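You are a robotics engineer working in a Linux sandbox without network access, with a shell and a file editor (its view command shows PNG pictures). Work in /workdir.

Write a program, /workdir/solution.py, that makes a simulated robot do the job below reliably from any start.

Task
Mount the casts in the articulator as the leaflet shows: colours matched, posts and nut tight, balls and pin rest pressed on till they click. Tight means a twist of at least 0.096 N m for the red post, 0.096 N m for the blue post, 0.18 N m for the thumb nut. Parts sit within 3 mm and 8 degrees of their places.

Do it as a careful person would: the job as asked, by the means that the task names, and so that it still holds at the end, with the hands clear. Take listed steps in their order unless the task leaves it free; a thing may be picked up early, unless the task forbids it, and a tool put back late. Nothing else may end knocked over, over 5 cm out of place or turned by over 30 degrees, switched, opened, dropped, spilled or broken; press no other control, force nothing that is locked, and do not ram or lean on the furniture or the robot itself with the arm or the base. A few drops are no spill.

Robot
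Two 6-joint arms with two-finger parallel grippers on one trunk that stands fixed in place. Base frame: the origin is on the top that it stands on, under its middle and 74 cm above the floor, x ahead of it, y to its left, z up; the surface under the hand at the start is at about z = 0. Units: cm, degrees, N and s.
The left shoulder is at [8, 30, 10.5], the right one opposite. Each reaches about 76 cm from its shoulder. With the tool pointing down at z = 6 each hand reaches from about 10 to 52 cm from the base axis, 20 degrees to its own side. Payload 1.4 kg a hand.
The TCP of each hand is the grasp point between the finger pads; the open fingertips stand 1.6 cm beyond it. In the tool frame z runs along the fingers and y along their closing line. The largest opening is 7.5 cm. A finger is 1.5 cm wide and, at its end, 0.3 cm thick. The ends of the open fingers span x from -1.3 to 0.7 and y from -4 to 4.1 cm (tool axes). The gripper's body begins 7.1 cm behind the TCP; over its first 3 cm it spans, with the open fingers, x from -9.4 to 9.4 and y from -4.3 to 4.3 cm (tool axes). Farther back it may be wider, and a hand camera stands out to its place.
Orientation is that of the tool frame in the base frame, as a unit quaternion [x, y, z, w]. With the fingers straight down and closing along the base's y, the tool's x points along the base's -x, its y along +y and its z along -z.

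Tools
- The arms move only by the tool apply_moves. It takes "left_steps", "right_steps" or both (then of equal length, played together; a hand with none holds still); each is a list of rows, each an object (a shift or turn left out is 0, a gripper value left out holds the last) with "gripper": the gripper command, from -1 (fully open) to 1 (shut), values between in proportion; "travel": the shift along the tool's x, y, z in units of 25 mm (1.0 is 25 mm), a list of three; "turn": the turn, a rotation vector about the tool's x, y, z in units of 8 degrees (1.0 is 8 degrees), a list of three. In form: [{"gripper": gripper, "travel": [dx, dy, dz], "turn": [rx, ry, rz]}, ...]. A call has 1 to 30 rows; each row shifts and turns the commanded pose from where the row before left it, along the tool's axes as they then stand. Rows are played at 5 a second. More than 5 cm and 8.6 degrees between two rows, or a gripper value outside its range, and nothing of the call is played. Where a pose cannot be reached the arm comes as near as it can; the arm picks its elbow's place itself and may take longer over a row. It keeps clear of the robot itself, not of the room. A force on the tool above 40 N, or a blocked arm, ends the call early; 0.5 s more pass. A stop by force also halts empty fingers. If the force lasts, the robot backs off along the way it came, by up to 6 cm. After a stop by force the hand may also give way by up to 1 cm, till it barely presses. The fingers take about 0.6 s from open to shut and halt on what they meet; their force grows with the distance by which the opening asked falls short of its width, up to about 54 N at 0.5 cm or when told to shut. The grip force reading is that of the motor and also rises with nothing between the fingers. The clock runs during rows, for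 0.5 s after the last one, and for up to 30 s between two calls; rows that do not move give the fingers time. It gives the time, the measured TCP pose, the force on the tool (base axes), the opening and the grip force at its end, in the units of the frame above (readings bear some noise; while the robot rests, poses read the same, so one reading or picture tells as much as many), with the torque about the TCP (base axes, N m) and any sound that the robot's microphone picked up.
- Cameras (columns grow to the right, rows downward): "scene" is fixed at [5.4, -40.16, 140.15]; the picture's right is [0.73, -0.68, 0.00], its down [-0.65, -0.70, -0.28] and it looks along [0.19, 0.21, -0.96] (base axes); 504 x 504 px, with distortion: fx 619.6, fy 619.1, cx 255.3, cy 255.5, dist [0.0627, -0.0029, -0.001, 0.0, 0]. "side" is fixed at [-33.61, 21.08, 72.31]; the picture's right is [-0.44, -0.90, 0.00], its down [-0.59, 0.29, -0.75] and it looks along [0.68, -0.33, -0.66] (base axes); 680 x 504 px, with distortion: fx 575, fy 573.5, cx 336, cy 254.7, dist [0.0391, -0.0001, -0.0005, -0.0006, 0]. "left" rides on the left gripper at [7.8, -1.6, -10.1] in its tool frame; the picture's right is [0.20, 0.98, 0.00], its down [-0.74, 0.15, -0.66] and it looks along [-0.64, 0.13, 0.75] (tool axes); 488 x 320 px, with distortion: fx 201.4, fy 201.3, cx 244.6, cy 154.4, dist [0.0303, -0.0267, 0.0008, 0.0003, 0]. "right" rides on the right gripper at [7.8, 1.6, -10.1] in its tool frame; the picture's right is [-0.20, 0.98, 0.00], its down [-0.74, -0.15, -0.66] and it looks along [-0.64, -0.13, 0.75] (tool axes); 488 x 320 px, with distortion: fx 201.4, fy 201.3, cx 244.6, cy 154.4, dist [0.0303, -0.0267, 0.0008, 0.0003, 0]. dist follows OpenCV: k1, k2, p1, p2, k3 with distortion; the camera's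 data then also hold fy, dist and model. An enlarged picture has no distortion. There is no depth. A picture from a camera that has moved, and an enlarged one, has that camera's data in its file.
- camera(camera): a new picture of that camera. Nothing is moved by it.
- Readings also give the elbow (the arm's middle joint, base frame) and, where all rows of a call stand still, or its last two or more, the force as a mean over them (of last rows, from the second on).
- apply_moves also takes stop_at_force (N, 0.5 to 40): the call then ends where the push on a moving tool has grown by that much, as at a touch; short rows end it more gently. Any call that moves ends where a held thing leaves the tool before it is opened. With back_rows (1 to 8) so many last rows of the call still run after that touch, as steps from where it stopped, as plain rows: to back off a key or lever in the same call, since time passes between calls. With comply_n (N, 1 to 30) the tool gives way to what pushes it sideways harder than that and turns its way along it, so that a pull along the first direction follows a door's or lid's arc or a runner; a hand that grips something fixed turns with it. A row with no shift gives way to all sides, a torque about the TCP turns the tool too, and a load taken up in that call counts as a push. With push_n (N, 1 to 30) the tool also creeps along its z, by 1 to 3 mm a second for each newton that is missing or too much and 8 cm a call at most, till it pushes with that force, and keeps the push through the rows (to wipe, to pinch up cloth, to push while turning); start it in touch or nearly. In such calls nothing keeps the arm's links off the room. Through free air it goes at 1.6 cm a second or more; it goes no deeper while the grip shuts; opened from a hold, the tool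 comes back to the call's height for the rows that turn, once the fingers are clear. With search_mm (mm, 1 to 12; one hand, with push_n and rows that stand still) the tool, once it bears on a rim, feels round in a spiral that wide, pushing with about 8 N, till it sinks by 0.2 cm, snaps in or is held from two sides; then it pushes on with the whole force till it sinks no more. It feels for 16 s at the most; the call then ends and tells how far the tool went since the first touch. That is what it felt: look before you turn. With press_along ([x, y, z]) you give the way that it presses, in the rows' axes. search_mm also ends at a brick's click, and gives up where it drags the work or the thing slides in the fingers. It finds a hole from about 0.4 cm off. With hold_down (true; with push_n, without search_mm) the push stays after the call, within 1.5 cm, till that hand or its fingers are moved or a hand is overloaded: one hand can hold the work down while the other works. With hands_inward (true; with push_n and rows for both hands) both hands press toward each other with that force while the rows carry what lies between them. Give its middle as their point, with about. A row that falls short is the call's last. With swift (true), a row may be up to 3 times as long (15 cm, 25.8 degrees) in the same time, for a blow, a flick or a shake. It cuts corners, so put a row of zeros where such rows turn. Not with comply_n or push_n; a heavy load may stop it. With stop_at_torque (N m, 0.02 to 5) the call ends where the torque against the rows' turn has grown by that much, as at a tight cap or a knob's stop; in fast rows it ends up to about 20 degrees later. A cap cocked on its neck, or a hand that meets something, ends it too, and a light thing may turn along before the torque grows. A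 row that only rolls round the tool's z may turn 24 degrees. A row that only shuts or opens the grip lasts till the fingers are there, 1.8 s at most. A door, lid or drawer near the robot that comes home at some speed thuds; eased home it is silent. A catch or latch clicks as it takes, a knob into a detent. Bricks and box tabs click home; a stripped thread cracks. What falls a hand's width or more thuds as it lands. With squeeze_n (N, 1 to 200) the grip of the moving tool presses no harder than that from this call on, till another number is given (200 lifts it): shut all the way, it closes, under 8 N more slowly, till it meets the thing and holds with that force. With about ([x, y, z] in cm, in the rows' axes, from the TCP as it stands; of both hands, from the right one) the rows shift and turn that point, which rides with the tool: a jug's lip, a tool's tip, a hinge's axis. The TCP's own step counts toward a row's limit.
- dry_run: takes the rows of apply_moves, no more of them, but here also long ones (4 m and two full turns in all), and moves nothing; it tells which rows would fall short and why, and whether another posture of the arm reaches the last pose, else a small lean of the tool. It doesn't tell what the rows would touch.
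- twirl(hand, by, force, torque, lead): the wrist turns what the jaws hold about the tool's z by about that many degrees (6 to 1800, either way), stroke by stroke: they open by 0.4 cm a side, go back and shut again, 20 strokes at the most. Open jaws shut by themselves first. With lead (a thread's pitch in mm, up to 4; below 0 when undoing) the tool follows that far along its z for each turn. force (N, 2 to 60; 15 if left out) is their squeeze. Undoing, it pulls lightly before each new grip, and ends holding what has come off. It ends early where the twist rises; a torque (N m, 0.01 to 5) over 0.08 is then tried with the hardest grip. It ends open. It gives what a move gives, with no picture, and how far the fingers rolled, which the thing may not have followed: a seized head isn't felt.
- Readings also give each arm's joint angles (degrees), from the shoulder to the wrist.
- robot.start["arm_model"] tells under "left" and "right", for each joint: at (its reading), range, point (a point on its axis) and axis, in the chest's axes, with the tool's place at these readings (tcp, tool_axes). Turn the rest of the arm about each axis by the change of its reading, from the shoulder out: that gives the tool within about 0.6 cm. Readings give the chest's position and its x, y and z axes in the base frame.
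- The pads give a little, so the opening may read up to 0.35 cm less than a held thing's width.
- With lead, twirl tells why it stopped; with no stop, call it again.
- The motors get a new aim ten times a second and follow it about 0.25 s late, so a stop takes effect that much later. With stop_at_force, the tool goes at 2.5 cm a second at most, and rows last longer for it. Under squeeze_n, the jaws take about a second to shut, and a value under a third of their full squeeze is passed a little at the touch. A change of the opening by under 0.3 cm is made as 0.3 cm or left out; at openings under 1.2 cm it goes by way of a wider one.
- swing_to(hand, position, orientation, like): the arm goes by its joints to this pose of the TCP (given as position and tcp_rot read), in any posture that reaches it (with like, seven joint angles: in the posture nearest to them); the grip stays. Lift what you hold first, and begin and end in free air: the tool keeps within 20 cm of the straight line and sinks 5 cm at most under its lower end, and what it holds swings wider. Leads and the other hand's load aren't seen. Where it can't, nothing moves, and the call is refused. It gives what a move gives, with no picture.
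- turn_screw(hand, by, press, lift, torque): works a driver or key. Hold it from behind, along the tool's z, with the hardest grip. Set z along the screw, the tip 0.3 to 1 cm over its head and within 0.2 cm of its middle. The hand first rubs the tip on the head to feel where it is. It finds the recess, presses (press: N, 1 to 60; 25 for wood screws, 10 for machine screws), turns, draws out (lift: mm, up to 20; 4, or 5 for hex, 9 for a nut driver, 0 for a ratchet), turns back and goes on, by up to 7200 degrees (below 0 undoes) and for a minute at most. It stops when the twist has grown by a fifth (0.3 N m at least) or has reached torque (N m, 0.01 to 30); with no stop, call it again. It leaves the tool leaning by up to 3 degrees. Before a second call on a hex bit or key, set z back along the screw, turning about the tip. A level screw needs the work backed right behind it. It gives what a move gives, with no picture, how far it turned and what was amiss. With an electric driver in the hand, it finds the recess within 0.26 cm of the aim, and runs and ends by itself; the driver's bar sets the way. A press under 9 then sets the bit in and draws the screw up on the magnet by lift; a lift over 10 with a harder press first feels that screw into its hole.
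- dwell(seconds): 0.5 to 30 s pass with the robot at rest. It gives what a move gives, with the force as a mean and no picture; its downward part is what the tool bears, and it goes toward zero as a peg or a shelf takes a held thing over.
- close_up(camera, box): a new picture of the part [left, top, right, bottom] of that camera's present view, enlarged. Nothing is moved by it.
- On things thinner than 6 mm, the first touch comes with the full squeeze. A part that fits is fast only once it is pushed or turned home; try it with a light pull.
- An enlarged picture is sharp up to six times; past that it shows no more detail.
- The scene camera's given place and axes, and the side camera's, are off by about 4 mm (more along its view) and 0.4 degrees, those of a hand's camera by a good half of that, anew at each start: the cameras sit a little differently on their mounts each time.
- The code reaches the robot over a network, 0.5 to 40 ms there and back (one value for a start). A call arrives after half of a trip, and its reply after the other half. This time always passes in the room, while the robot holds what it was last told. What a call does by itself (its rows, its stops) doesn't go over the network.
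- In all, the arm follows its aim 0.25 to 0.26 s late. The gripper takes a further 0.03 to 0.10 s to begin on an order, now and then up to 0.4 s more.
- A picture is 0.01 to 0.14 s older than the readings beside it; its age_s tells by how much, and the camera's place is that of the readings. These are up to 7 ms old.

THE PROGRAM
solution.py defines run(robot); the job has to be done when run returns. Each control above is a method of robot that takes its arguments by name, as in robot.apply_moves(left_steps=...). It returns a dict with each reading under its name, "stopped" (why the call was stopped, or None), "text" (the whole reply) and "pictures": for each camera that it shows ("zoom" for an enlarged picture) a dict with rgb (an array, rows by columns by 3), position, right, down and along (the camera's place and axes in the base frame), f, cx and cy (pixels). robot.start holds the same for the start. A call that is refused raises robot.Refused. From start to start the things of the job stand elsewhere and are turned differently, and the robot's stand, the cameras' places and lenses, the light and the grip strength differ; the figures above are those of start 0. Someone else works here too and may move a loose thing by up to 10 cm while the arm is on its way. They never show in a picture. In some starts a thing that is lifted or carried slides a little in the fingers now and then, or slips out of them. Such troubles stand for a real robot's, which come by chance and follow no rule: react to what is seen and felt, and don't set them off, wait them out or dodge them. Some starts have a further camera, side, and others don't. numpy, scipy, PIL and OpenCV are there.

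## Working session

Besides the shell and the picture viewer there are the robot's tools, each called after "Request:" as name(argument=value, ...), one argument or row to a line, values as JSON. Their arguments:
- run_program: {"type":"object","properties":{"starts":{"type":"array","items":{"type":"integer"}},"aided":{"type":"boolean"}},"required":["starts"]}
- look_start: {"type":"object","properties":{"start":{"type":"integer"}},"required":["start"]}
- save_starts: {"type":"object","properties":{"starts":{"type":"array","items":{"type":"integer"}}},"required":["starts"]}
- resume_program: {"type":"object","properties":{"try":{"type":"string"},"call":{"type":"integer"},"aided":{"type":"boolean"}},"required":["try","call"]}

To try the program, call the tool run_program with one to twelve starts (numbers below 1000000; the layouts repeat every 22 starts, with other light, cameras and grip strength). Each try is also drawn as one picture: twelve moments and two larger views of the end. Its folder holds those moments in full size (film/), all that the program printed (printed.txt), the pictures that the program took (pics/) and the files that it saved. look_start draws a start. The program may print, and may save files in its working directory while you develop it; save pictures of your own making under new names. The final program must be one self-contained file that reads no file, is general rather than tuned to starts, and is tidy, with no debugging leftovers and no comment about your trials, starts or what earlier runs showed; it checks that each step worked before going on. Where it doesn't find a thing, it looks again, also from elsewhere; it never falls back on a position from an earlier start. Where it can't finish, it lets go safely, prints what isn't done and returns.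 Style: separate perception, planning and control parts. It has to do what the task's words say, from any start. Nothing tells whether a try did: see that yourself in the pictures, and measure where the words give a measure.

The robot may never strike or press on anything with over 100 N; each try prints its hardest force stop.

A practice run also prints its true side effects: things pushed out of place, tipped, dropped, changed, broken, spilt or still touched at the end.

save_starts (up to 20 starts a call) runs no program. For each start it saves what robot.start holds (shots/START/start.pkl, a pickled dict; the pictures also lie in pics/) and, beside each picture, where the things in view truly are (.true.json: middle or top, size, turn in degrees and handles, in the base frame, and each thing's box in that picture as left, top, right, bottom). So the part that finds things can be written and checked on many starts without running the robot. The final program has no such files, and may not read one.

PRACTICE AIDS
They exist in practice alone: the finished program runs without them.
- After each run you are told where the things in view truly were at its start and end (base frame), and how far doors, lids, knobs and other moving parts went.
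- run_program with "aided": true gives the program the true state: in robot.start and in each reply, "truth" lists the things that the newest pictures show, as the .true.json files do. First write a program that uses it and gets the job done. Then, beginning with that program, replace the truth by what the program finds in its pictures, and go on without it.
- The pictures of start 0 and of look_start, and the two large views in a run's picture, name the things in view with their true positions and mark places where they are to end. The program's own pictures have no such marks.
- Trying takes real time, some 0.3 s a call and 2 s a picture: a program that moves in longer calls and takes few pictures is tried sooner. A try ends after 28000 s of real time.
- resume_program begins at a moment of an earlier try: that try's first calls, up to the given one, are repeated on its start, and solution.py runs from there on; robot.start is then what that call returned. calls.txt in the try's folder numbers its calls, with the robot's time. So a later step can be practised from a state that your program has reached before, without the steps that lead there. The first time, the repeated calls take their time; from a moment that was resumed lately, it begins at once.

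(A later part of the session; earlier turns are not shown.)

```bash
cd /workdir; cat src/c_belief.py src/c_vision.py src/c_weyes.py
```

```text
# ======================================================================================
# Perception: one joint belief about the arms' errors and the places of things
# ======================================================================================


def spread(shift, turn):
    """The covariance of a small step with these standard deviations (cm; degrees)."""
    return np.diag(np.r_[np.broadcast_to(shift, 3), np.broadcast_to(turn, 3) * DEG] ** 2)


class HandError:
    """How a hand's true pose differs from its reading.

    The values are a shift of the whole arm, then for each joint an offset, a sag under the hand's
    weight and a wandering rest. Play in the gears is followed from the readings.
    """
    WANDER = np.array([0.07, 0.06, 0.08, 0.15, 0.13, 0.15]) * DEG
    PRIOR = np.r_[1.2, 1.0, 0.6, np.array([0.7, 0.6, 0.6, 3.0, 3.0, 3.5]) * DEG,
                  np.array([0, 0.01, 0.015, 0.05, 0.05, 0]) * DEG, WANDER]
    PLAY = np.array([0.12, 0, 0, 0.04, 0.05, 0.02]) * DEG
    WANDERING = slice(15, 21)

    def __init__(self, chain, at, read):
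        self.chain, self.at, self.values = chain, at, np.zeros(len(self.PRIOR))
        self.joints, self.play = chain.solve(read)[0], np.zeros(6)

    def _levers(self, joints):
        return self.chain.rates(joints, (-4, 0, -8))[..., 2, :] - (0, -25, -20, 0, 0, 0)

    def joint_errors(self, joints):
        offsets, sags, wander = self.values[3:].reshape(3, 6)
        return offsets + sags * self._levers(joints) + wander

    def true_pose(self, joints):
        return shifted(self.chain.forward(joints + self.joint_errors(joints)), self.values[:3])

    def joints_for(self, T):
        """The joint readings at which the hand is truly at T, and the room left in their range."""
        joints, slack = self.chain.solve(shifted(T, -self.values[:3]))
        joints = joints - self.joint_errors(joints - self.values[3:9])
        return joints, np.where(slack < -0.9, slack, self.chain.slack(joints))

    @property
    def pose(self):
        return self.true_pose(self.joints + self.play)

    def slope(self):
        """How a step of the true pose, in its own axes, depends on the values."""
        back = self.pose[:3, :3].T
        rates = self.chain.rates(self.joints + self.joint_errors(self.joints))
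        rates = np.vstack([back @ rates[:3], back @ rates[3:]])
        return np.hstack([np.vstack([back, np.zeros((3, 3))]), rates, rates * self._levers(self.joints), rates])


@dataclass
class Frame:
    """A thing or a camera: its pose in its parent's frame, and its place in the covariance."""
    parent: str
    pose: np.ndarray
    at: slice


class Belief:
    """A Kalman filter over frames that hang on the room (None), on a hand or on each other."""

    def __init__(self):
        self.covariance = np.zeros((0, 0))
        self.frames, self.hands = {}, {}

    def _grow(self, count):
        self.covariance = np.pad(self.covariance, (0, count))
        return slice(len(self.covariance) - count, len(self.covariance))

    def _reset(self, at, covariance):
        self.covariance[at], self.covariance[:, at] = 0, 0
        self.covariance[at, at] = covariance

    def add_hand(self, side, chain, read):
        hand = self.hands[side] = HandError(chain, self._grow(len(HandError.PRIOR)), read)
        self._reset(hand.at, np.diag(hand.PRIOR ** 2))

    def put(self, name, parent, T, covariance):
        """Say anew where a frame is in its parent, forgetting what was known of it."""
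        at = self.frames[name].at if name in self.frames else self._grow(6)
        self.frames[name] = Frame(parent, T, at)
        self._reset(at, covariance)

    def loosen(self, name, covariance):
        at = self.frames[name].at
        self.covariance[at, at] += covariance

    def hang(self, name, parent):
        """Let a frame ride with another parent from now on."""
        T, slope = self.relative(name, parent)
        frame = self.frames[name]
        change = np.eye(len(self.covariance))
        change[frame.at] = slope
        self.covariance = change @ self.covariance @ change.T
        frame.parent, frame.pose = parent, T

    def follow(self, side, read, strain=0.0):
        """Take a hand's new reading; strain (degrees) is how far a load may have bent its joints."""
        hand = self.hands[side]
        joints = hand.chain.solve(read)[0]
        way = norm((joints - hand.joints) * JOINT_WEIGHTS)
        hand.play = np.clip(hand.play - (joints - hand.joints), -hand.PLAY, hand.PLAY)
        hand.joints = joints
        kept = np.exp(-(way + min(10 * way, 2)) / 20)
        at = np.arange(len(self.covariance))[hand.at][hand.WANDERING]
        hand.values[hand.WANDERING] *= kept
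        self.covariance[at] *= kept
        self.covariance[:, at] *= kept
        self.covariance[at, at] += (1 - kept ** 2) * hand.WANDER ** 2 + (strain * DEG) ** 2

    def root(self, name):
        """The hand that a frame rides with, or None."""
        return self.root(self.frames[name].parent) if name in self.frames else name

    def pose(self, name):
        if name is None or name in self.hands:
            return self.hands[name].pose if name else np.eye(4)
        return self.pose(self.frames[name].parent) @ self.frames[name].pose

    def _slope(self, name):
        slope = np.zeros((6, len(self.covariance)))
        if name in self.hands:
            slope[:, self.hands[name].at] = self.hands[name].slope()
        elif name is not None:
            frame = self.frames[name]
            slope = adjoint(inverse(frame.pose)) @ self._slope(frame.parent)
            slope[:, frame.at] = np.eye(6)
        return slope

    def relative(self, name, other):
        """A frame's pose in another, and how a step of it depends on the filter's state."""
        T = inverse(self.pose(other)) @ self.pose(name)
        return T, self._slope(name) - adjoint(inverse(T)) @ self._slope(other)

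    def expect(self, names, other):
        """The poses of frames in another, and their joint covariance."""
        poses, slopes = zip(*(self.relative(name, other) for name in names))
        return poses, np.vstack(slopes) @ self.covariance @ np.vstack(slopes).T

    def absorb(self, findings):
        """Take in findings (name, other frame, pose in it, information, gradient)."""
        information = block_diag(*(f[3] for f in findings))
        gradient = np.concatenate([f[4] for f in findings])
        taken = np.zeros(len(self.covariance))
        for _ in range(3):
            poses, slopes = zip(*(self.relative(*f[:2]) for f in findings))
            slope = np.vstack(slopes)
            off = np.concatenate([step_of(inverse(f[2]) @ T) for f, T in zip(findings, poses)])
            shared = self.covariance @ slope.T
            gain = np.linalg.solve(np.eye(len(off)) + slope @ shared @ information, shared.T).T
            step = gain @ (gradient + information @ (slope @ taken - off)) - taken
            taken += step
            for hand in self.hands.values():
                hand.values += step[hand.at]
            for frame in self.frames.values():
                frame.pose = frame.pose @ nudge(step[frame.at])
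        self.covariance -= gain @ information @ shared.T
        self.covariance = (self.covariance + self.covariance.T) / 2

    def insist(self, name, other, T, shift, turn):
        """Take in that a frame is at T in another, within these deviations (cm; degrees)."""
        self.absorb([(name, other, T, np.diag(1 / spread(shift, turn).diagonal()), np.zeros(6))])
# ======================================================================================
# Perception: fitting shapes to pictures
# ======================================================================================


class Picture:
    """A picture without distortion, and the pose that the robot gives for its camera."""

    def __init__(self, data):
        self.rgb = np.ascontiguousarray(data["rgb"], np.float32)
        self.size = np.array(self.rgb.shape[1::-1])
        self.focal, self.centre = data["f"], np.array([data["cx"], data["cy"]]) - 0.5
        self.read_pose = camera_pose(data)
        self._gradients = {}

    def project(self, points):
        return self.focal * points[..., :2] / np.maximum(points[..., 2:], 0.5) + self.centre

    def inside(self, pixels, border=3):
        return ((pixels > border) & (pixels < self.size - 1 - border)).all(-1)

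    def gradients(self, blur):
        """The colour gradients along columns and rows, and the brightness, at one blur."""
        if blur not in self._gradients:
            soft = cv2.GaussianBlur(self.rgb, (0, 0), blur)
            slopes = [cv2.Sobel(soft, cv2.CV_32F, dx, 1 - dx, scale=1 / 8) for dx in (1, 0)]
            self._gradients[blur] = *slopes, cv2.GaussianBlur(self.rgb.mean(2), (0, 0), 2 * blur) + 25
        return self._gradients[blur]


def camera_pose(data):
    return pose(data["position"], rot(rotvec(np.array([data["right"], data["down"], data["along"]]).T)))


def sample(image, pixels):
    grid = np.ascontiguousarray(pixels, np.float32).reshape(pixels.shape[0], -1, 2)
    return cv2.remap(image, grid, None, cv2.INTER_LINEAR, borderMode=cv2.BORDER_REPLICATE).reshape(
        pixels.shape[:-1] + image.shape[2:])


@dataclass
class Outline:
    """The edge points of a shape that a picture should show."""
    points: np.ndarray
    pixels: np.ndarray
    normals: np.ndarray
    weights: np.ndarray
    rim: np.ndarray
    swell: np.ndarray


def visible_outline(picture, shape, T, others=()):
    """The outline of a shape at pose T in the camera's frame; others (shape, pose) may hide it."""
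    eye = inverse(T)[:3, 3]
    points, tangents, lengths, outward, rim = shape.outline(eye)
    placed = carry(T, points)
    pixels = picture.project(placed)
    shown = np.flatnonzero(picture.inside(pixels) & (placed[:, 2] > 2))
    for other, P in [(shape, T), *others]:
        probes = carry(inverse(P) @ T, points[shown] + 0.04 * outward[shown])
        its_eye, free = inverse(P)[:3, 3], np.ones(len(shown), bool)
        if (norm(np.cross(unit(probes - its_eye), other.centre - its_eye)) < other.radius).any():
            for solid in other.solids:
                free &= ~solid.blocks(its_eye, probes)
        shown = shown[free]
    along = (picture.project(placed[shown] + 0.01 * tangents[shown] @ T[:3, :3].T) - pixels[shown]) / 0.01
    normals = unit(along)[:, ::-1] * (1, -1)
    outside = picture.project(placed[shown] + 0.01 * outward[shown] @ T[:3, :3].T) - pixels[shown]
    swell = (outside * normals).sum(1) / 0.01
    return Outline(points[shown], pixels[shown], normals, lengths[shown] * norm(along), rim[shown], swell)


def edge_candidates(picture, outline, reach, blur, count=4):
    """The strongest edges near each outline point: their offsets along its normal, and strengths."""
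    gx, gy, brightness = picture.gradients(blur)
    step = max(0.5, blur / 2)
    offsets = np.arange(-np.ceil(reach / step) - 1, np.ceil(reach / step) + 2) * step
    n = outline.normals[:, None]
    t = n[..., ::-1] * (1, -1)
    places = outline.pixels[:, None] + offsets[:, None] * n
    dx, dy = (sum(sample(g, places + s * t) for s in (-1.5, 0, 1.5)) / 3 for g in (gx, gy))
    across, along = (norm(dx * v[..., :1] + dy * v[..., 1:]) for v in (n, t))
    left, middle, right = across[:, :-2], across[:, 1:-1], across[:, 2:]
    peak = (middle > left) & (middle >= right) & picture.inside(places[:, 1:-1], 1)
    contrast = np.maximum(across - 1.5 * along, 0)[:, 1:-1] * blur / sample(brightness, places[:, 1:-1])
    strength = np.where(peak, contrast ** 2 / (contrast ** 2 + 0.04 ** 2), 0)
    exact = offsets[1:-1] + step * np.clip((right - left) / (2 * (2 * middle - left - right) + 1e-9), -0.5, 0.5)
    best = np.argsort(-strength * np.exp(-0.5 * (exact / reach) ** 2), 1)[:, :count]
    return np.take_along_axis(exact, best, 1), np.take_along_axis(strength, best, 1)


def edge_misses(picture, outline, candidates, T, width):
    """For the shape at pose T: each outline point's way to its edge, and the trust in that."""
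    offsets, strengths = candidates
    moved = ((picture.project(carry(T, outline.points)) - outline.pixels) * outline.normals).sum(1)
    misses = offsets - moved[:, None]
    likely = strengths * np.exp(-0.5 * (misses / width) ** 2)
    total = likely.sum(1)
    return (likely * misses).sum(1) / (total + 1e-9), total / (total + 0.25)


def pixel_slopes(picture, points, normals, T):
    """How far points of a shape move along these directions of the picture with a step of T."""
    placed = carry(T, points)
    pull = picture.focal / placed[:, 2:] * np.c_[normals, -(normals * placed[:, :2]).sum(1) / placed[:, 2]] @ T[:3, :3]
    return np.c_[pull, np.cross(points, pull)]


def best_shift(picture, outlines, covariance):
    """The shift in the picture that lays outlines best on its edges, given the shift's covariance."""
    pixels, normals, weights = (np.concatenate([getattr(o, k) for o in outlines]) for k in ("pixels", "normals", "weights"))
    gx, gy, brightness = picture.gradients(1.5)
    doubled = np.stack([(gx * gx - gy * gy).sum(2), 2 * (gx * gy).sum(2)], -1)
    doubled /= (norm(doubled) + (0.03 * brightness) ** 2)[..., None]
    reach = int(np.clip(3.5 * np.sqrt(covariance.diagonal().max()), 4, 160))
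    field_ = cv2.GaussianBlur(doubled.astype(np.float32), (0, 0), np.clip(reach / 25, 1, 3))
    stamp = np.zeros_like(field_)
    columns, rows = np.round(pixels).astype(int).clip(0, picture.size - 1).T
    np.add.at(stamp, (rows, columns), weights[:, None] * np.c_[normals[:, 0] ** 2 - normals[:, 1] ** 2, 2 * normals.prod(1)])
    score = cv2.matchTemplate(cv2.copyMakeBorder(field_, *[reach] * 4, cv2.BORDER_CONSTANT), stamp, cv2.TM_CCORR)
    shifts = np.stack(np.meshgrid(*[np.arange(-reach, reach + 1.0)] * 2), -1)
    unlikely = (shifts @ np.linalg.inv(covariance + 4 * np.eye(2)) * shifts).sum(-1)
    return shifts.reshape(-1, 2)[(score / score.max() - 0.02 * unlikely).argmax()]


SWELL = 0.04


@dataclass
class Fit:
    """A shape's pose in the camera's frame, and what the picture alone says about a step from it."""
    pose: np.ndarray
    information: np.ndarray
    gradient: np.ndarray
    match: float
    length: float


def first_guess(picture, outlines, poses, covariance, groups, scale):
    """Steps that shift each group of outlines in turn onto the picture's edges."""
    steps = np.zeros(len(covariance))
    for group in groups:
        group = [k for k in group if len(outlines[k].points) > 5]
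        slope, total = np.zeros((2, len(steps))), sum(outlines[k].weights.sum() for k in group)
        for k in group:
            middle = np.tile(outlines[k].points.mean(0), (2, 1))
            slope[:, 6 * k:6 * k + 6] = pixel_slopes(picture, middle, np.eye(2), poses[k]) * outlines[k].weights.sum() / total
        doubt = slope @ covariance @ slope.T
        if np.sqrt(doubt.trace()) > 0.12 * scale:
            moved = [(outlines[k], poses[k] @ nudge(steps[6 * k:6 * k + 6])) for k in group]
            shift = best_shift(picture, [replace(o, pixels=picture.project(carry(T, o.points))) for o, T in moved], doubt)
            gain = covariance @ slope.T @ np.linalg.inv(doubt + (0.04 * scale) ** 2 * np.eye(2))
            steps, covariance = steps + gain @ shift, covariance - gain @ slope @ covariance
    return steps


def fit_shapes(picture, shapes, poses, covariance, others=(), groups=(), start=None):
    """Fit shapes whose expected poses in the camera's frame have this joint covariance.

    Others (shape, pose) only hide them. The search sets out from the steps in start, and first
    shifts each group of shapes as a whole. A shape may look thicker or thinner by about SWELL,
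    so its thickness says little about its distance.
    """
    count = len(shapes)
    steps = np.zeros((count, 6)) if start is None else start.reshape(count, 6).copy()

    def placed():
        return [T @ nudge(s) for T, s in zip(poses, steps)]

    def outlines():
        now = list(zip(shapes, placed()))
        return [visible_outline(picture, *now[k], now[:k] + now[k + 1:] + list(others)) for k in range(count)]

    def evidence(seen, found, width):
        information, gradient, trusts = np.zeros((count, 6, 6)), np.zeros((count, 6)), [np.zeros(0)] * count
        for k, (outline, candidates, T) in enumerate(zip(seen, found, placed())):
            if candidates is not None:
                miss, trusts[k] = edge_misses(picture, outline, candidates, T, width)
                slope = np.c_[pixel_slopes(picture, outline.points, outline.normals, T), outline.swell]
                weighted = slope.T * trusts[k] * outline.weights / (25 * width ** 2)
                full, pull = weighted @ slope, weighted @ miss
                share = full[:6, 6] / (full[6, 6] + SWELL ** -2)
                information[k], gradient[k] = full[:6, :6] - np.outer(share, full[6, :6]), pull[:6] - share * pull[6]
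        return information, gradient, trusts

    scale = picture.focal / np.mean([max(point(T, s.centre)[2], 5) for s, T in zip(shapes, poses)])
    if groups:
        steps += first_guess(picture, outlines(), placed(), covariance, groups, scale).reshape(count, 6)
    fine = float(np.clip(0.025 * scale, 0.7, 1.2))
    for width in (np.array([0.16, 0.09, 0.05, 0]) * scale).clip(fine):
        seen = outlines()
        blur = 1.0 if width < 3.5 else 1.5
        found = [edge_candidates(picture, o, 3 * width, blur) if len(o.points) else None for o in seen]
        for _ in range(5):
            information, gradient, _ = evidence(seen, found, width)
            information = block_diag(*information)
            pulled = gradient.ravel() + information @ steps.ravel()
            steps = (covariance @ np.linalg.solve(np.eye(6 * count) + information @ covariance, pulled)).reshape(-1, 6)
    fits = []
    for outline, T, information, gradient, trust in zip(seen, placed(), *evidence(seen, found, fine)):
        weights = outline.weights * np.where(outline.rim, 1, 0.5)
        match = float(trust @ weights / (weights.sum() + 1e-9) / 0.8)
        fits.append(Fit(T, information, gradient, match, outline.weights.sum() / scale))
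    return fits


# ======================================================================================
# Perception: looking at known things
# ======================================================================================

SIDES = ("left", "right")
GOOD_MATCH = 0.45


def reading_pose(reading, side):
    return pose(reading[f"{side}_position"], Rotation.from_quat(reading[f"{side}_tcp_rot"]).as_matrix())


class Eyes:
    """Takes enlarged pictures, fits the things in them and hands the result to the belief."""

    def __init__(self, robot, belief):
        self.robot, self.belief = robot, belief
        self.lenses = {name: Picture(robot.start["pictures"][name]) for name in SIDES + ("scene",)}
        self.openings = {side: robot.start[f"{side}_grip_width"] for side in SIDES}
        self.random = np.random.default_rng(0)
        belief.put("scene camera", None, self.lenses["scene"].read_pose, spread((0.35, 0.35, 0.6), 0.35))
        for side in SIDES:
            mount = inverse(reading_pose(robot.start, side)) @ self.lenses[side].read_pose
            belief.put(f"{side} camera", side, mount, spread((0.2, 0.2, 0.3), 0.25))

    def picture(self, camera, points, margin):
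        """An enlarged picture around points of the room, with a margin in cm."""
        lens = self.lenses[camera]
        seen = carry(inverse(self.belief.pose(f"{camera} camera")), points)
        pixels = lens.project(seen).clip(0, lens.size)
        reach = (pixels.max(0) - pixels.min(0)) / 2 + margin * lens.focal / max(np.median(seen[:, 2]), 5)
        half = lens.size / 2 * np.clip((2 * reach / lens.size).max(), 1 / 6, 0.995)
        middle = np.clip((pixels.max(0) + pixels.min(0)) / 2, half + 0.1, lens.size - half - 0.1)
        reply = self.robot.close_up(camera=camera, box=np.r_[middle - half, middle + half].tolist())
        return Picture(reply["pictures"]["zoom"])

    def look(self, camera, names, focus=None):
        """Look at the named things, or at points of them; returns how well each one matched."""
        if focus is None:
            focus = np.vstack([carry(self.belief.pose(n), SHAPES[n].corners) for n in names])
        doubt = np.sqrt(self.belief.expect(names, f"{camera} camera")[1].diagonal().reshape(-1, 6)[:, :3].sum(1).max())
        return self.study(self.picture(camera, focus, 0.7 + 2.5 * doubt), camera, names)

    def arms_in(self, camera):
        """What hides things from a camera: the arms' shapes, with their poses in its frame."""
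        back = inverse(self.belief.pose(f"{camera} camera"))
        shapes = [(hand_shape(self.openings[side]), back @ self.belief.pose(side)) for side in SIDES]
        for side, hand in self.belief.hands.items():
            if side != camera:
                balls = arm_balls(hand, side, hand.joints, self.openings[side])
                shapes.append((Blob(balls[(balls[:, 3] > 1.4) | (balls[:, 3] == 0.9)] + (0, 0, 0, 0.3)), back))
        return shapes

    def study(self, picture, camera, names):
        """Fit the named things, and the others in view, to a picture."""
        belief, frame = self.belief, f"{camera} camera"
        back = inverse(belief.pose(frame))
        hands = self.arms_in(camera)
        in_view = {n: back @ belief.pose(n) for n in belief.frames if n in SHAPES}
        in_view = {n: T for n, T in in_view.items() if n in names or shows(picture, SHAPES[n], T)}
        fitted = sorted(in_view, key=lambda n: (n not in names, -SHAPES[n].radius))[:max(len(names), 6)]
        others = hands + [(SHAPES[n], T) for n, T in in_view.items() if n not in fitted]
        poses, covariance = belief.expect(fitted, frame)
        free = [k for k, n in enumerate(fitted) if belief.root(n) != camera]
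        groups = [free] + [[k] for k, n in enumerate(fitted) if n in names]
        best = None
        for attempt in range(self._attempts(covariance)):
            start = self.random.multivariate_normal(np.zeros(len(covariance)), 0.7 * covariance * (attempt > 0),
                                                    check_valid="ignore", method="eigh")
            fits = fit_shapes(picture, [SHAPES[n] for n in fitted], poses, covariance, others, groups, start)
            score = sum(f.length * (f.match - 0.3) for f in fits) / sum(f.length for f in fits + [Fit(*[1e-9] * 5)])
            if best is None or score > best[0]:
                best = score, fits
            if score > 0.33:
                break
        fits = dict(zip(fitted, best[1]))
        good = [(n, frame, f.pose, f.information, f.gradient) for n, f in fits.items() if f.match > GOOD_MATCH and f.length > 2]
        if good:
            belief.absorb(good)
        return fits

    @staticmethod
    def _attempts(covariance):
        turn = np.sqrt(covariance.diagonal().reshape(-1, 6)[:, 3:].sum(1).max())
        return 12 if turn > 3 * DEG else 4 if turn > 1.5 * DEG else 1


def shows(picture, shape, T):
    corners = carry(T, shape.corners[::3])
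    return (picture.inside(picture.project(corners)) & (corners[:, 2] > 3)).mean() > 0.15
```

```bash
cd /workdir; cat src/d_kinematics.py src/e_room.py src/f_steps.py
```

```text
# ======================================================================================
# Planning: the arms' kinematics and room
# ======================================================================================

JOINTS = [0, 1, 3, 4, 5, 6]
DOWN = np.diag([-1.0, 1.0, -1.0])
FULL_OPENING = 7.5


def angle_about(axis, a, b):
    """The turn about an axis that takes direction a towards direction b."""
    return np.arctan2(np.cross(a, b) @ axis, (a * b).sum(-1) - (a @ axis) * (b @ axis))


class Chain:
    """One arm as the robot describes it: six turning joints, the middle three parallel."""

    def __init__(self, model, chest):
        self.rest = np.array(model["at"])[JOINTS] * DEG
        self.limits = np.array(model["range"])[JOINTS] * DEG
        self.points = np.array(model["point"])[JOINTS] + chest
        self.axes = unit(np.array(model["axis"])[JOINTS])
        self.tool = pose(np.array(model["tcp"]) + chest, rot(rotvec(np.array(model["tool_axes"]).T)))
        self.wrist = self.points[5] + self.axes[5] * ((self.points[4] - self.points[5]) @ self.axes[5])
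        self.foot = self.points[0] * (1, 1, 0)

    def links(self, q):
        """How each link has moved from the rest posture: six poses for each posture."""
        out, T = [], np.eye(4)
        for j in range(6):
            R = rot((q[..., j, None] - self.rest[j]) * self.axes[j])
            T = T @ pose(self.points[j] - R @ self.points[j], R)
            out.append(T)
        return out

    def forward(self, q):
        return self.links(q)[5] @ self.tool

    def rates(self, q, at=(0, 0, 0)):
        """How fast a point of the tool shifts and turns (base axes) with each joint."""
        links = self.links(q)
        place = point(links[5] @ self.tool, at)
        axes = [L[..., :3, :3] @ a for L, a in zip(links, self.axes)]
        return np.stack([np.concatenate([np.cross(a, place - point(L, p)), a], -1)
                         for L, a, p in zip(links, axes, self.points)], -1)

    def slack(self, q):
        return np.minimum(q - self.limits[:, 0], self.limits[:, 1] - q).min(-1)

    def within(self, q, margin=0.3 * DEG):
        return np.clip(q, self.limits[:, 0] + margin, self.limits[:, 1] - margin)

    def solve(self, T):
        """Joint angles (elbow up) for tool poses, and how far they stay inside their range."""
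        single = T.ndim == 2
        G = T.reshape(-1, 4, 4) @ inverse(self.tool)
        (a1, a2, a3, a4, a5, a6), (p1, p2, p3, p4) = self.axes, self.points[:4]
        ahead = np.cross(a2, Z)
        wrist = point(G, self.wrist) - p1
        side = np.arcsin(np.clip((self.wrist - p1) @ a2 / (norm(wrist[:, :2]) + 1e-9), -1, 1))
        t1 = angle_about(a1, ahead, wrist) - side * a1[2]
        back = rot(-t1[:, None] * a1)
        R = back @ G[:, :3, :3]
        roll_axis = R @ a6
        lean = np.cross(a5, a6) @ a2
        t5 = np.sign(lean) * (np.arcsin(np.clip(roll_axis @ a2, -1, 1)) - np.arcsin(a6 @ a2))
        R5 = rot(t5[:, None] * a5)
        pitch = angle_about(a2, R5 @ a6, roll_axis)
        R4 = rot(pitch[:, None] * a2)
        t6 = angle_about(a6, a5, np.swapaxes(R4 @ R5, 1, 2) @ R @ a5)
        reach = (back @ wrist[..., None])[..., 0] + p1 - R4 @ (self.wrist - p4) - p2
        upper, fore = (v - np.multiply.outer(v @ a2, a2) for v in (p3 - p2, p4 - p3))
        span = norm(reach - np.outer(reach @ a2, a2))
        cosine = (span ** 2 - upper @ upper - fore @ fore) / (2 * norm(upper) * norm(fore))
        bend = np.arccos(np.clip(cosine, -1, 1)) - angle_about(a2, upper, fore)
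        t2 = angle_about(a2, upper + rot(bend[:, None] * a2) @ fore, reach)
        turns = np.stack([t1, t2, bend * (a3 @ a2), (pitch - t2 - bend) * (a4 @ a2), t5, t6], -1)
        q = wrap(turns + self.rest)
        slack = np.where(np.abs(cosine) < 1, self.slack(q), -np.abs(cosine))
        return (q[0], slack[0]) if single else (q, slack)
def _finger_balls():
    """Balls (x, y outward from the pad, z, radius) that fill one finger, in tool axes."""
    balls = []
    for z, left, thick in ((1.45, -1.0, 0.3), (1.0, -1.4, 0.42), (0.5, -1.85, 0.56), (0.0, -2.3, 0.7),
                           (-0.7, -3.0, 0.95), (-1.5, -3.9, 1.25), (-2.4, -5.2, 1.7), (-3.4, -7.0, 2.2),
                           (-4.7, -9.4, 2.4)):
        r = thick / 2
        count = int(min(5, np.ceil((0.55 - left) / (2.2 * r)) + 1))
        balls += [(x, r, z, r) for x in np.linspace(left + r, 0.55 - r, count)]
    return np.array(balls)


FINGER_BALLS = _finger_balls()


def hand_balls(opening, camera_side):
    """Balls (x, y, z, radius) that fill the hand with its camera, in tool axes."""
    fingers = [(FINGER_BALLS + (0, opening / 2, 0, 0)) * (1, side, 1, 1) for side in (1, -1)]
    body = [(x, y, -6.7, 1.5) for x in (-8.0, -5.6, -3.2, -0.7) for y in (-3.0, -1.0, 1.0, 3.0)]
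    body += [(-4.56, 0, z, 3.4) for z in (-10.0, -13.0, -16.0)] + [(-8.0, 0, -9.7, 2.2)]
    body += [(x, camera_side * (x + 2) / 6.5, -11.7, 0.9) for x in (0.0, 2.0, 4.0, 6.0)]
    body += [(8.6, camera_side * 1.75, -11.0, 1.9)]
    return np.vstack(fingers + [body])


@functools.cache
def link_balls(chain):
    """Balls that fill the arm's links at the rest posture: (link, balls) pairs."""
    _, shoulder, elbow, pitch, yaw, _ = chain.points
    upward = unit(np.cross(pitch - elbow, chain.axes[1]))
    knee = elbow + 4.5 * upward + 4 * unit(pitch - elbow)

    def row(a, b, count, radius):
        return np.c_[np.linspace(a, b, count), np.full(count, radius)]

    return [(1, row(shoulder + 0.3 * (elbow - shoulder), elbow, 5, 4.6)),
            (2, row(knee, pitch, 7, 4.3)),
            (3, row((pitch + yaw) / 2, yaw, 2, 4.3)),
            (4, row(chain.wrist, chain.wrist, 1, 3.8))]


def placed_balls(T, balls):
    centres = carry(T, balls[..., :3])
    return np.concatenate([centres, np.broadcast_to(balls[..., 3:], centres.shape[:-1] + (1,))], -1)


def arm_balls(hand, side, joints, opening, load=None):
    """Balls that fill an arm, its hand and its load (balls in tool axes), for one or many postures."""
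    links = [shifted(L, hand.values[:3]) for L in hand.chain.links(joints + hand.joint_errors(hand.joints))]
    tool = links[5] @ hand.chain.tool
    balls = [placed_balls(links[k], b) for k, b in link_balls(hand.chain)]
    balls.append(placed_balls(tool, hand_balls(opening, 1 if side == "right" else -1)))
    return np.concatenate(balls + ([] if load is None else [placed_balls(tool, load)]), -2)


class Room:
    """The table top and upright boxes with rounded corners that an arm has to keep clear of."""

    def __init__(self, boxes):
        poses, self.halves, self.rounding = (np.array(column, np.float32) for column in zip(*boxes))
        self.frames, self.centres = inverse(poses).astype(np.float32), poses[:, :3, 3]
        self.sizes = norm(self.halves)

    def clearance(self, balls, table=0.0):
        """The least free space, up to 5 cm, around each set of balls (n x m x 4)."""
        centres, radii = balls[..., :3].astype(np.float32), balls[..., 3].astype(np.float32)
        least = np.minimum((centres[..., 2] - radii).min(-1) + table, 5.0)
        low, high = (centres - radii[..., None]).min(1), (centres + radii[..., None]).max(1)
        away = norm(np.maximum(np.maximum(low[:, None] - self.centres, self.centres - high[:, None]), 0))
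        for k, near in enumerate((away - self.sizes < 5.0).T):
            if not near.any():
                continue
            over = np.abs(centres[near] @ self.frames[k, :3, :3].T + self.frames[k, :3, 3]) - self.halves[k]
            dx, dy = over[..., 0] + self.rounding[k], over[..., 1] + self.rounding[k]
            flat = np.hypot(np.maximum(dx, 0), np.maximum(dy, 0)) + np.minimum(np.maximum(dx, dy), 0)
            flat -= self.rounding[k]
            tall = over[..., 2]
            distance = np.hypot(np.maximum(flat, 0), np.maximum(tall, 0)) + np.minimum(np.maximum(flat, tall), 0)
            least[near] = np.minimum(least[near], (distance - radii[near]).min(-1))
        return least


JOINT_WEIGHTS = np.array([40.0, 40.0, 35.0, 25.0, 20.0, 14.0])


def joint_way(a, b, step=1.5):
    count = int(np.ceil(norm((b - a) * JOINT_WEIGHTS) / step)) + 1
    return np.linspace(a, b, max(count, 2))


def find_route(start, goal, clearance, draw, margin):
    """Postures that lead from start to goal and keep a margin, except close to their ends."""
    ends = np.array([start, goal])
    at_ends = np.minimum(clearance(ends) - 0.15, margin)

    def free(a, b):
        way = joint_way(a, b)
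        away = norm((way[:, None] - ends) * JOINT_WEIGHTS)
        needed = np.minimum((at_ends + 0.1 * away).min(1), margin)
        return all((clearance(way[s]) >= needed[s]).all() for s in (np.s_[len(way) // 2 % 4::4], np.s_[:]))

    if free(start, goal):
        return [start, goal]
    random = np.random.default_rng(0)
    trees = [([start], [None]), ([goal], [None])]

    def grow(tree, aim, longest):
        nodes, parents = tree
        distances = norm((np.array(nodes) - aim) * JOINT_WEIGHTS)
        k = int(distances.argmin())
        new = nodes[k] + (aim - nodes[k]) * min(1, longest / (distances[k] + 1e-9))
        if not free(nodes[k], new):
            return None
        nodes.append(new)
        parents.append(k)
        return new

    def branch(tree):
        k, out = len(tree[0]) - 1, []
        while k is not None:
            out.append(tree[0][k])
            k = tree[1][k]
        return out

    for turn, aim in enumerate(draw(random)):
        new = grow(trees[turn % 2], aim, random.uniform(6, 30))
        if new is not None and grow(trees[1 - turn % 2], new, np.inf) is not None:
            route = branch(trees[0])[::-1] + branch(trees[1])[1:]
            break
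    else:
        return None
    for _ in range(2):
        dense = [route[0]] + [q for a, b in zip(route, route[1:]) for q in joint_way(a, b, 8)[1:]]
        route, k = [dense[0]], 0
        while k < len(dense) - 1:
            k = next((j for j in range(len(dense) - 1, k + 1, -1) if free(dense[k], dense[j])), k + 1)
            route.append(dense[k])
        route = route[::-1]
    return route
# ======================================================================================
# Planning: the leaflet's steps
# ======================================================================================


@dataclass
class Step:
    """How one part goes on. Heights are measured from its seat, which is given in the base's frame."""
    name: str
    seat: tuple
    onto: tuple
    entry: float
    rest: float = 0.0
    falls: float = 0.25
    lift: float = 1.5
    squeeze: float = 20.0
    finish: str = ""


STEPS = [
    Step("red post", (-5.5, 5.8, 1.5), ("base",), 1.2, 0.42, lift=2.0, squeeze=25, finish="screw"),
    Step("blue post", (5.5, 5.8, 1.5), ("base",), 1.2, 0.42, lift=2.0, squeeze=25, finish="screw"),
    Step("beam", (0, 5.8, 8.3), ("red post", "blue post"), 2.0, squeeze=30),
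    Step("red ball", (-5.5, 5.8, 9.3), ("red post", "beam"), 1.0, 0.2, 0.55, squeeze=35, finish="press"),
    Step("blue ball", (5.5, 5.8, 9.3), ("blue post", "beam"), 1.0, 0.2, 0.55, squeeze=35, finish="press"),
    Step("green plate", (0, 0, 1.5), ("base",), 0.6),
    Step("pin rest", (0, -6.8, 1.5), ("base",), 0.7, 0.2, finish="press"),
    Step("lower cast", (0, 0, 2.5), ("green plate",), 0.6),
    Step("wax bite", (0, 0.55, 6.0), ("lower cast",), 0.4, squeeze=4),
    Step("upper cast", (0, 0, 6.4), ("wax bite", "lower cast"), 0.7),
    Step("orange plate", (0, 0, 10.1), ("upper cast",), 0.6),
    Step("upper arm", (0, 0, 10.7), ("orange plate", "red ball", "blue ball"), 2.1, squeeze=40),
    Step("incisal pin", (0, -6.8, 2.7), ("upper arm",), 9.6, lift=3.5, squeeze=30),
    Step("thumb nut", (0, 0, 11.9), ("orange plate", "upper arm"), 1.2, 0.42, finish="screw"),
]
```

```bash
cd /workdir; cat src/f_planner.py
```

```text
# ======================================================================================
# Planning: grips and moves
# ======================================================================================

PAD = np.array([(x, 0, z) for z in np.arange(1.6, -1.6, -0.1) for x in np.arange(0.5, max(-1.5, -2.3 + 0.81 * z) - 0.01, -0.1)])


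@dataclass
class Grip:
    """A pose of the tool in a part's frame, the part's width between the pads, and a penalty."""
    pose: np.ndarray
    width: float
    cost: float = 0.0
    spare: float = 1.3

    @property
    def opening(self):
        return min(self.width + self.spare, FULL_OPENING)


def grips_at(centre, heights, width, yaws=(0,), tilts=range(-50, 51, 10), cost=0.0):
    """Grips whose pads close on an upright line of a part, between two heights.

    At yaw 0 they close along the part's y. A tilt turns the tool about its closing line.
    """
    out = []
    for tilt in tilts:
        lean = DOWN @ rot(tilt * DEG * Y)
        pad = PAD @ lean.T
        lift = heights[0] - pad[:, 2].min()
        ahead = -pad[pad[:, 2] + lift < heights[1] + 0.01, 0].mean() if tilt else 0.0
        out += [Grip(flat_pose(*centre, yaw * DEG) @ pose((ahead, 0, lift), lean), width, cost) for yaw in yaws]
    return out


def side_grips(heights, width):
    """Grips on a round part that lies on its side, with the fingertips just clear of the table."""
    out = []
    for tilt in (45, 50, 55, 60, 70, 80, 90, 100, 110, 120, 130, 135):
        for side in (1, -1):
            lean = DOWN @ rot(side * tilt * DEG * Y)
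            pad = PAD @ lean.T
            ahead = -side * (width / 2 - 0.2 - (-side * pad[:, 0]).max())
            touching = pad[np.abs(pad[:, 0] + ahead) < 0.1, 2]
            lift = max(np.mean(heights) - touching.mean(), (heights[0] - pad[:, 2].min()) if tilt < 90 else -np.inf)
            out.append(Grip(pose((ahead, 0, lift), lean), width, 0.3))
    return out


def tip_presses(centre, radius):
    """Poses in which the nearly shut fingertips bear on a ball, or with radius 0 on a flat top."""
    out = []
    for tilt in range(-20, 21, 5):
        lean = DOWN @ rot(tilt * DEG * Y)
        tip = (-0.25 - 0.75 * np.sign(tilt) * (radius == 0), 0, 1.6 + 0.9 * radius)
        out.append(Grip(pose(centre - lean @ tip, lean), 0.0, abs(tilt) / 10, 0.6))
    return out


def both_ways(*yaws):
    return [yaw + half for yaw in yaws for half in (0, 180)]


def cast_grips(heights):
    slanted = [g for s in (-1, 1) for g in grips_at((-0.51 * s, 0.14), heights, 6.5, both_ways(52 * s), cost=0.5)]
    return grips_at((0, 0), heights, 5.6, both_ways(0)) + grips_at((0, 1.4), heights, 6.65, both_ways(90), cost=0.5) + slanted


ANY_YAW = range(0, 360, 15)
GRIPS = {
    "red post": grips_at((0, 0), (4.2, 6.7), 1.8, tilts=range(-70, 71, 10)) + side_grips((4.2, 6.7), 1.8),
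    "beam": grips_at((0, 0), (0.15, 1.0), 2.2),
    "red ball": grips_at((0, 0), (0.25, 1.3), 1.8) + side_grips((0.15, 1.3), 1.8),
    "green plate": grips_at((0, 0), (0.2, 1.0), 5.6, ANY_YAW),
    "pin rest": grips_at((0, 0), (0.25, 1.2), 3.0),
    "lower cast": cast_grips((0.9, 2.3)),
    "wax bite": grips_at((0, -0.2), (0.15, 1.0), 5.1, both_ways(0)) + grips_at((0, 0.9), (0.15, 1.0), 6.6, both_ways(90), cost=0.5),
    "upper cast": cast_grips((2.0, 3.7)),
    "upper arm": grips_at((0, 2.6), (0.45, 1.2), 2.4, both_ways(90)),
    "incisal pin": grips_at((0, 0), (10.0, 11.6), 1.4, tilts=range(-70, 71, 10)) + side_grips((10.0, 11.6), 1.4),
    "thumb nut": grips_at((0, 0), (0.3, 1.6), 2.8),
}
GRIPS.update({"blue post": GRIPS["red post"], "blue ball": GRIPS["red ball"], "orange plate": GRIPS["green plate"]})


def lies(T):
    return abs(T[2, 2]) < 0.5


def alike(name, T):
    """The turns about its own z that leave a part at the pose T as it is; on its side, y ends level."""
    if name not in ROUND_PARTS:
        yaws = np.array([0, np.pi][:1 + (name == "beam")])
    elif lies(T):
        yaws = np.arctan2(T[2, 1], T[2, 0]) + np.array([0, np.pi])
    else:
        yaws = np.array(ANY_YAW) * DEG - yaw_of(T)
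    return pose(rotation=rot(yaws[:, None] * Z))


def solid_box(solid):
    """The centre, half sizes and corner radius of a box around a solid."""
    halves = np.ptp(solid.corners, axis=0) / 2
    corners = np.abs(solid.corners - solid.centre)[:, :2]
    rounding = max(r for r in np.linspace(0, halves[:2].min(), 9)
                   if norm(np.maximum(corners - halves[:2] + r, 0)).max() < r + 0.06)
    return solid.centre, halves, rounding


def box_balls(centre, halves, rounding):
    radius = max(halves.min(), 0.6)
    inner = np.maximum(halves - radius, 0)
    places = np.array(list(itertools.product(*(np.linspace(-h, h, int(np.ceil(h / radius)) + 1) for h in inner))))
    flat = np.maximum(np.abs(places[:, :2]) - halves[:2] + rounding, 0)
    excess = np.maximum(norm(flat) - max(rounding - radius, 0), 0) * (rounding > radius)
    places[:, :2] -= np.sign(places[:, :2]) * unit(flat) * excess[:, None]
    return np.c_[centre + places, np.full(len(places), radius)]


BOXES = {name: [solid_box(s) for s in shape.solids] for name, shape in SHAPES.items()}
BALLS = {name: np.vstack([box_balls(*box) for box in boxes]) for name, boxes in BOXES.items()}


class Planner:
    """Finds postures, routes and grips that keep clear of everything that is known."""

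    def __init__(self, belief, eyes):
        self.belief, self.eyes, self.working = belief, eyes, None
        self.obstacles = [(pose((0, 0, 40)), (4, 4, 40), 4), (pose((0, 0, 5)), (6, 6, 6), 6)]

    def held(self, side):
        return [n for n in SHAPES if n in self.belief.frames and self.belief.root(n) == side]

    def room(self, side, moved=None, with_other_arm=True):
        """What one arm has to keep clear of; moved gives other poses (or None) for some things."""
        poses = {n: self.belief.pose(n) for n in SHAPES if n in self.belief.frames and self.belief.root(n) is None}
        poses.update(moved or {})
        boxes = [(T @ pose(centre), halves, rounding) for n, T in poses.items() if T is not None
                 for centre, halves, rounding in BOXES[n]]
        for other, hand in self.belief.hands.items():
            boxes.append((pose(hand.chain.foot + (0, 0, 0.5)), (4.2, 10.5, 1.0), 0.5))
            if other != side:
                boxes.append((pose(hand.chain.foot + (0, 0, 7)), (6, 6, 8), 6))
            if other != side and with_other_arm:
                balls = arm_balls(hand, other, hand.joints, self.eyes.openings[other])
                boxes += [(pose(b[:3]), (b[3] + 1,) * 3, b[3] + 1) for b in balls[balls[:, 3] > 0.75]]
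        return Room(boxes + self.obstacles)

    def clearance(self, side, room, joints, opening, load=None, table=0.0):
        balls = arm_balls(self.belief.hands[side], side, joints, opening, load)
        own = Room([(pose(self.belief.hands[side].chain.foot + (0, 0, 6)), (5, 5, 8), 5)])
        return np.minimum(room.clearance(balls, table), own.clearance(balls[:, 12:], np.inf))

    def route(self, side, goal, opening):
        """Postures that lead the arm, with what it holds, to the posture goal."""
        hand, room = self.belief.hands[side], self.room(side)
        loads = [placed_balls(inverse(hand.pose) @ self.belief.pose(n), BALLS[n]) for n in self.held(side)]
        load = np.vstack(loads) if loads else None

        def draw(random):
            for reach in (0.15, 0.3, 0.5, 0.9, 1.3):
                low, high = np.minimum(hand.joints, goal) - reach, np.maximum(hand.joints, goal) + reach
                yield from hand.chain.within(random.uniform(low, high, (60, 6)), 3 * DEG)

        for margin in (2.5, 1.2):
            route = find_route(hand.joints, goal, lambda q: self.clearance(side, room, q, opening, load), draw, margin)
            if route is not None:
                return np.array(route)
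        raise Trouble(f"the {side} arm finds no free way")

    def eased(self, side, T):
        """The posture for a pose, with the tool leaning outward as far as the wrist needs it."""
        hand = self.belief.hands[side]
        axis = unit(np.cross(T[:3, 3] - hand.chain.foot, Z))
        joints, slack = hand.joints_for(np.array([turned(T, rot(a * DEG * axis), T[:3, 3]) for a in range(0, 50, 3)]))
        return joints[np.argmax(slack > 2 * DEG)] if slack.max() > 2 * DEG else None

    def tool_costs(self, side, tools, openings, room, lift):
        """How bad each pose of the tool is for a hand that comes to it from above; inf where it won't do."""
        hand = self.belief.hands[side]
        costs = np.full(len(tools), np.inf)
        use = np.flatnonzero(tools[:, 2, 2] < -0.2)
        if not len(use):
            return costs
        ways = [hand.joints_for(shifted(tools[use], height * Z)) for height in (0, lift)]
        slack = np.min([s for _, s in ways], 0)
        for opening in np.unique(openings[use][slack > 1.5 * DEG]):
            pick = np.flatnonzero((slack > 1.5 * DEG) & (openings[use] == opening))
            low, high = (q[pick] for q, _ in ways)
            free = self.clearance(side, room, low, opening, table=0.45)
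            for share in (0.5, 1):
                still = free > 0.15
                if still.any():
                    free[still] = np.minimum(free[still], self.clearance(side, room, (low + share * (high - low))[still], opening))
            costs[use[pick]] = np.where(free > 0.15, 0.5 / free.clip(0.1) + 6 * DEG / slack[pick], np.inf)
        return costs + np.arccos(-tools[:, 2, 2].clip(-1, 1)) / (40 * DEG)

    def grip_costs(self, side, name, grips, T, lift, among=None):
        """For each grip on a part at the pose T: how bad it is, and the best turn of it about the part."""
        turns = alike(name, T)
        among = np.arange(len(grips)) if among is None else np.flatnonzero(among)
        tools = T @ turns @ np.array([grips[k].pose for k in among])[:, None]
        openings = np.repeat([grips[k].opening for k in among], len(turns))
        costs = np.full((len(grips), len(turns)), np.inf)
        room = self.room(side, {name: T}, with_other_arm=False)
        costs[among] = self.tool_costs(side, tools.reshape(-1, 4, 4), openings, room, lift).reshape(len(among), -1)
        return costs.min(1) + [g.cost / 2 for g in grips], turns[costs.argmin(1)]

    def viewpoint(self, side, target, roll, distance=10):
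        """A free posture from which a hand's camera sees a point, with the tool rolled by that much."""
        hand, room = self.belief.hands[side], self.room(side, with_other_arm=False)
        outward = np.arctan2(*(target - hand.chain.foot)[1::-1])
        for farther, lean in itertools.product((0, 4, 8, 14, 20), (10, 20, 30, 0, 40, 50, -10)):
            R = rot(outward * Z) @ rot(-lean * DEG * Y) @ DOWN @ rot(roll * DEG * Z)
            joints, slack = hand.joints_for(pose(target - R @ (2, 0, distance + farther), R))
            if slack > 3 * DEG and self.clearance(side, room, joints[None], FULL_OPENING)[0] > 4:
                return joints
        return None

    def approach(self, name, grips):
        """The hand and the grip that come best to just over a part, or None."""
        raised = [replace(g, pose=shifted(g.pose, 0.6 * Z)) for g in grips]
        ways = {side: self.grip_costs(side, name, raised, self.belief.pose(name), 0.5) for side in SIDES}
        side = min(SIDES, key=lambda s: ways[s][0].min() + self.change_cost(s))
        costs, turns = ways[side]
        k = costs.argmin()
        return (side, replace(grips[k], pose=turns[k] @ grips[k].pose)) if np.isfinite(costs[k]) else None

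    def change_cost(self, side):
        return 0.0 if side == self.working else 0.5

    def sweep(self, name, T, grips):
        """The hand, the grip and the angle of the longest clockwise stroke that turns a part at T."""
        yaws = -np.arange(0, 720, 6) * DEG
        turns = pose(rotation=rot(yaws[:, None] * Z))
        strokes = []
        for side, grip in itertools.product(SIDES, grips):
            room = self.room(side, {name: T}, with_other_arm=False)
            costs = self.tool_costs(side, T @ turns[:60] @ grip.pose, np.full(60, grip.opening), room, 0.6)
            fine = np.tile(costs < 4.5, 2)
            for first in np.flatnonzero(fine[:60] & ~np.roll(fine, 1)[:60]):
                count = np.argmin(fine[first:])
                worth = min(count, 34) * (1 - 0.12 * (costs[(first + np.arange(count)) % 60].mean() + self.change_cost(side)))
                first, count = first + max(count - 34, 0) // 2, min(count, 34)
                strokes.append((worth, side, replace(grip, pose=turns[first] @ grip.pose), (count - 1) * 6 * DEG))
        return max(strokes, key=lambda s: s[0])[1:] if strokes else None

    def free_spots(self, name):
        """Places on the table (x, y) with room for a part and the hand."""
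        spots = np.array([(x, y) for x in range(14, 52, 3) for y in range(-45, 46, 3)], float)
        size = SHAPES[name].radius
        balls = np.c_[spots, np.full(len(spots), 1.0), np.full(len(spots), size)][:, None]
        free = np.minimum(*(self.room(side, {name: None}, False).clearance(balls, np.inf) for side in SIDES))
        return spots[free > 2.5], free[free > 2.5]

    def transfer(self, name, goal, lift, drop):
        """The legs that take a part to its goal: one, or two with a rest on the table between them."""
        T, grips = self.belief.pose(name), GRIPS[name]
        takes = {side: self.grip_costs(side, name, grips, T, lift) for side in SIDES}
        gives = {side: self.grip_costs(side, name, grips, goal, drop) for side in SIDES}

        def leg(side, take, give, to):
            costs = take[0] + give[0]
            k = costs.argmin()
            return Leg(side, replace(grips[k], pose=take[1][k] @ grips[k].pose), to @ give[1][k] @ inverse(take[1][k]), costs[k])

        plans = [[leg(side, takes[side], gives[side], goal)] for side in SIDES]

        def cost(plan):
            return sum(one.cost for one in plan) + RELAY_COST * (len(plan) - 1) + self.change_cost(plan[0].side)

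        spots, free = self.free_spots(name)
        for first, second in sorted(itertools.product(SIDES, SIDES), key=lambda p: takes[p[0]][0].min() + gives[p[1]][0].min()):
            floor = takes[first][0].min() + gives[second][0].min() + RELAY_COST + 2
            awkward = sum(np.abs(norm(spots - self.belief.hands[side].chain.foot[:2]) - 34) for side in (first, second))
            order = np.argsort(awkward - 4 * free + 0.1 * norm(spots - goal[:2, 3]))
            for spot in spread_out(spots[order], 7, 5):
                if min(map(cost, plans)) <= floor + 1:
                    break
                for rest in resting_poses(name, T, spot):
                    put = self.grip_costs(first, name, grips, rest, 1.5, np.isfinite(takes[first][0]))
                    if np.isfinite(put[0].min()):
                        again = self.grip_costs(second, name, grips, rest, 1.5, np.isfinite(gives[second][0]))
                        plans.append([leg(first, takes[first], put, rest), leg(second, again, gives[second], goal)])
        best = min(plans, key=cost)
        return best if np.isfinite(cost(best)) else None


RELAY_COST = 3.0


@dataclass
class Leg:
    """One carry: the hand, its grip, the pose to put the part in, and how awkward all that is."""
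    side: str
    grip: Grip
    goal: np.ndarray
    cost: float


def spread_out(spots, apart, count):
    """The first few of the spots that lie this far apart."""
    out = []
    for spot in spots:
        if len(out) < count and all(norm(spot - other) >= apart for other in out):
            out.append(spot)
    return out


def lying_pose(name, x, y, yaw):
    """A round part on its side, with its middle over (x, y) and its top towards yaw."""
    shape = SHAPES[name]
    T = pose((x, y, 0), rot(yaw * Z) @ rot((87.6 if name == "incisal pin" else 90) * DEG * Y)) @ pose(-shape.centre)
    return shifted(T, -carry(T, shape.corners)[:, 2].min() * Z)


def resting_poses(name, T, spot):
    """The poses in which a part that is now at T may be left at a spot on the table."""
    yaws = np.arange(0, 360, 45) * DEG
    standing = [flat_pose(*spot, yaw) for yaw in yaws[:1 if name in ROUND_PARTS else 4 if name == "beam" else 8]]
    lying = [lying_pose(name, *spot, yaw) for yaw in yaws]
    return lying if name == "incisal pin" else standing + lying * bool(lies(T) and name in ROUND_PARTS)
```

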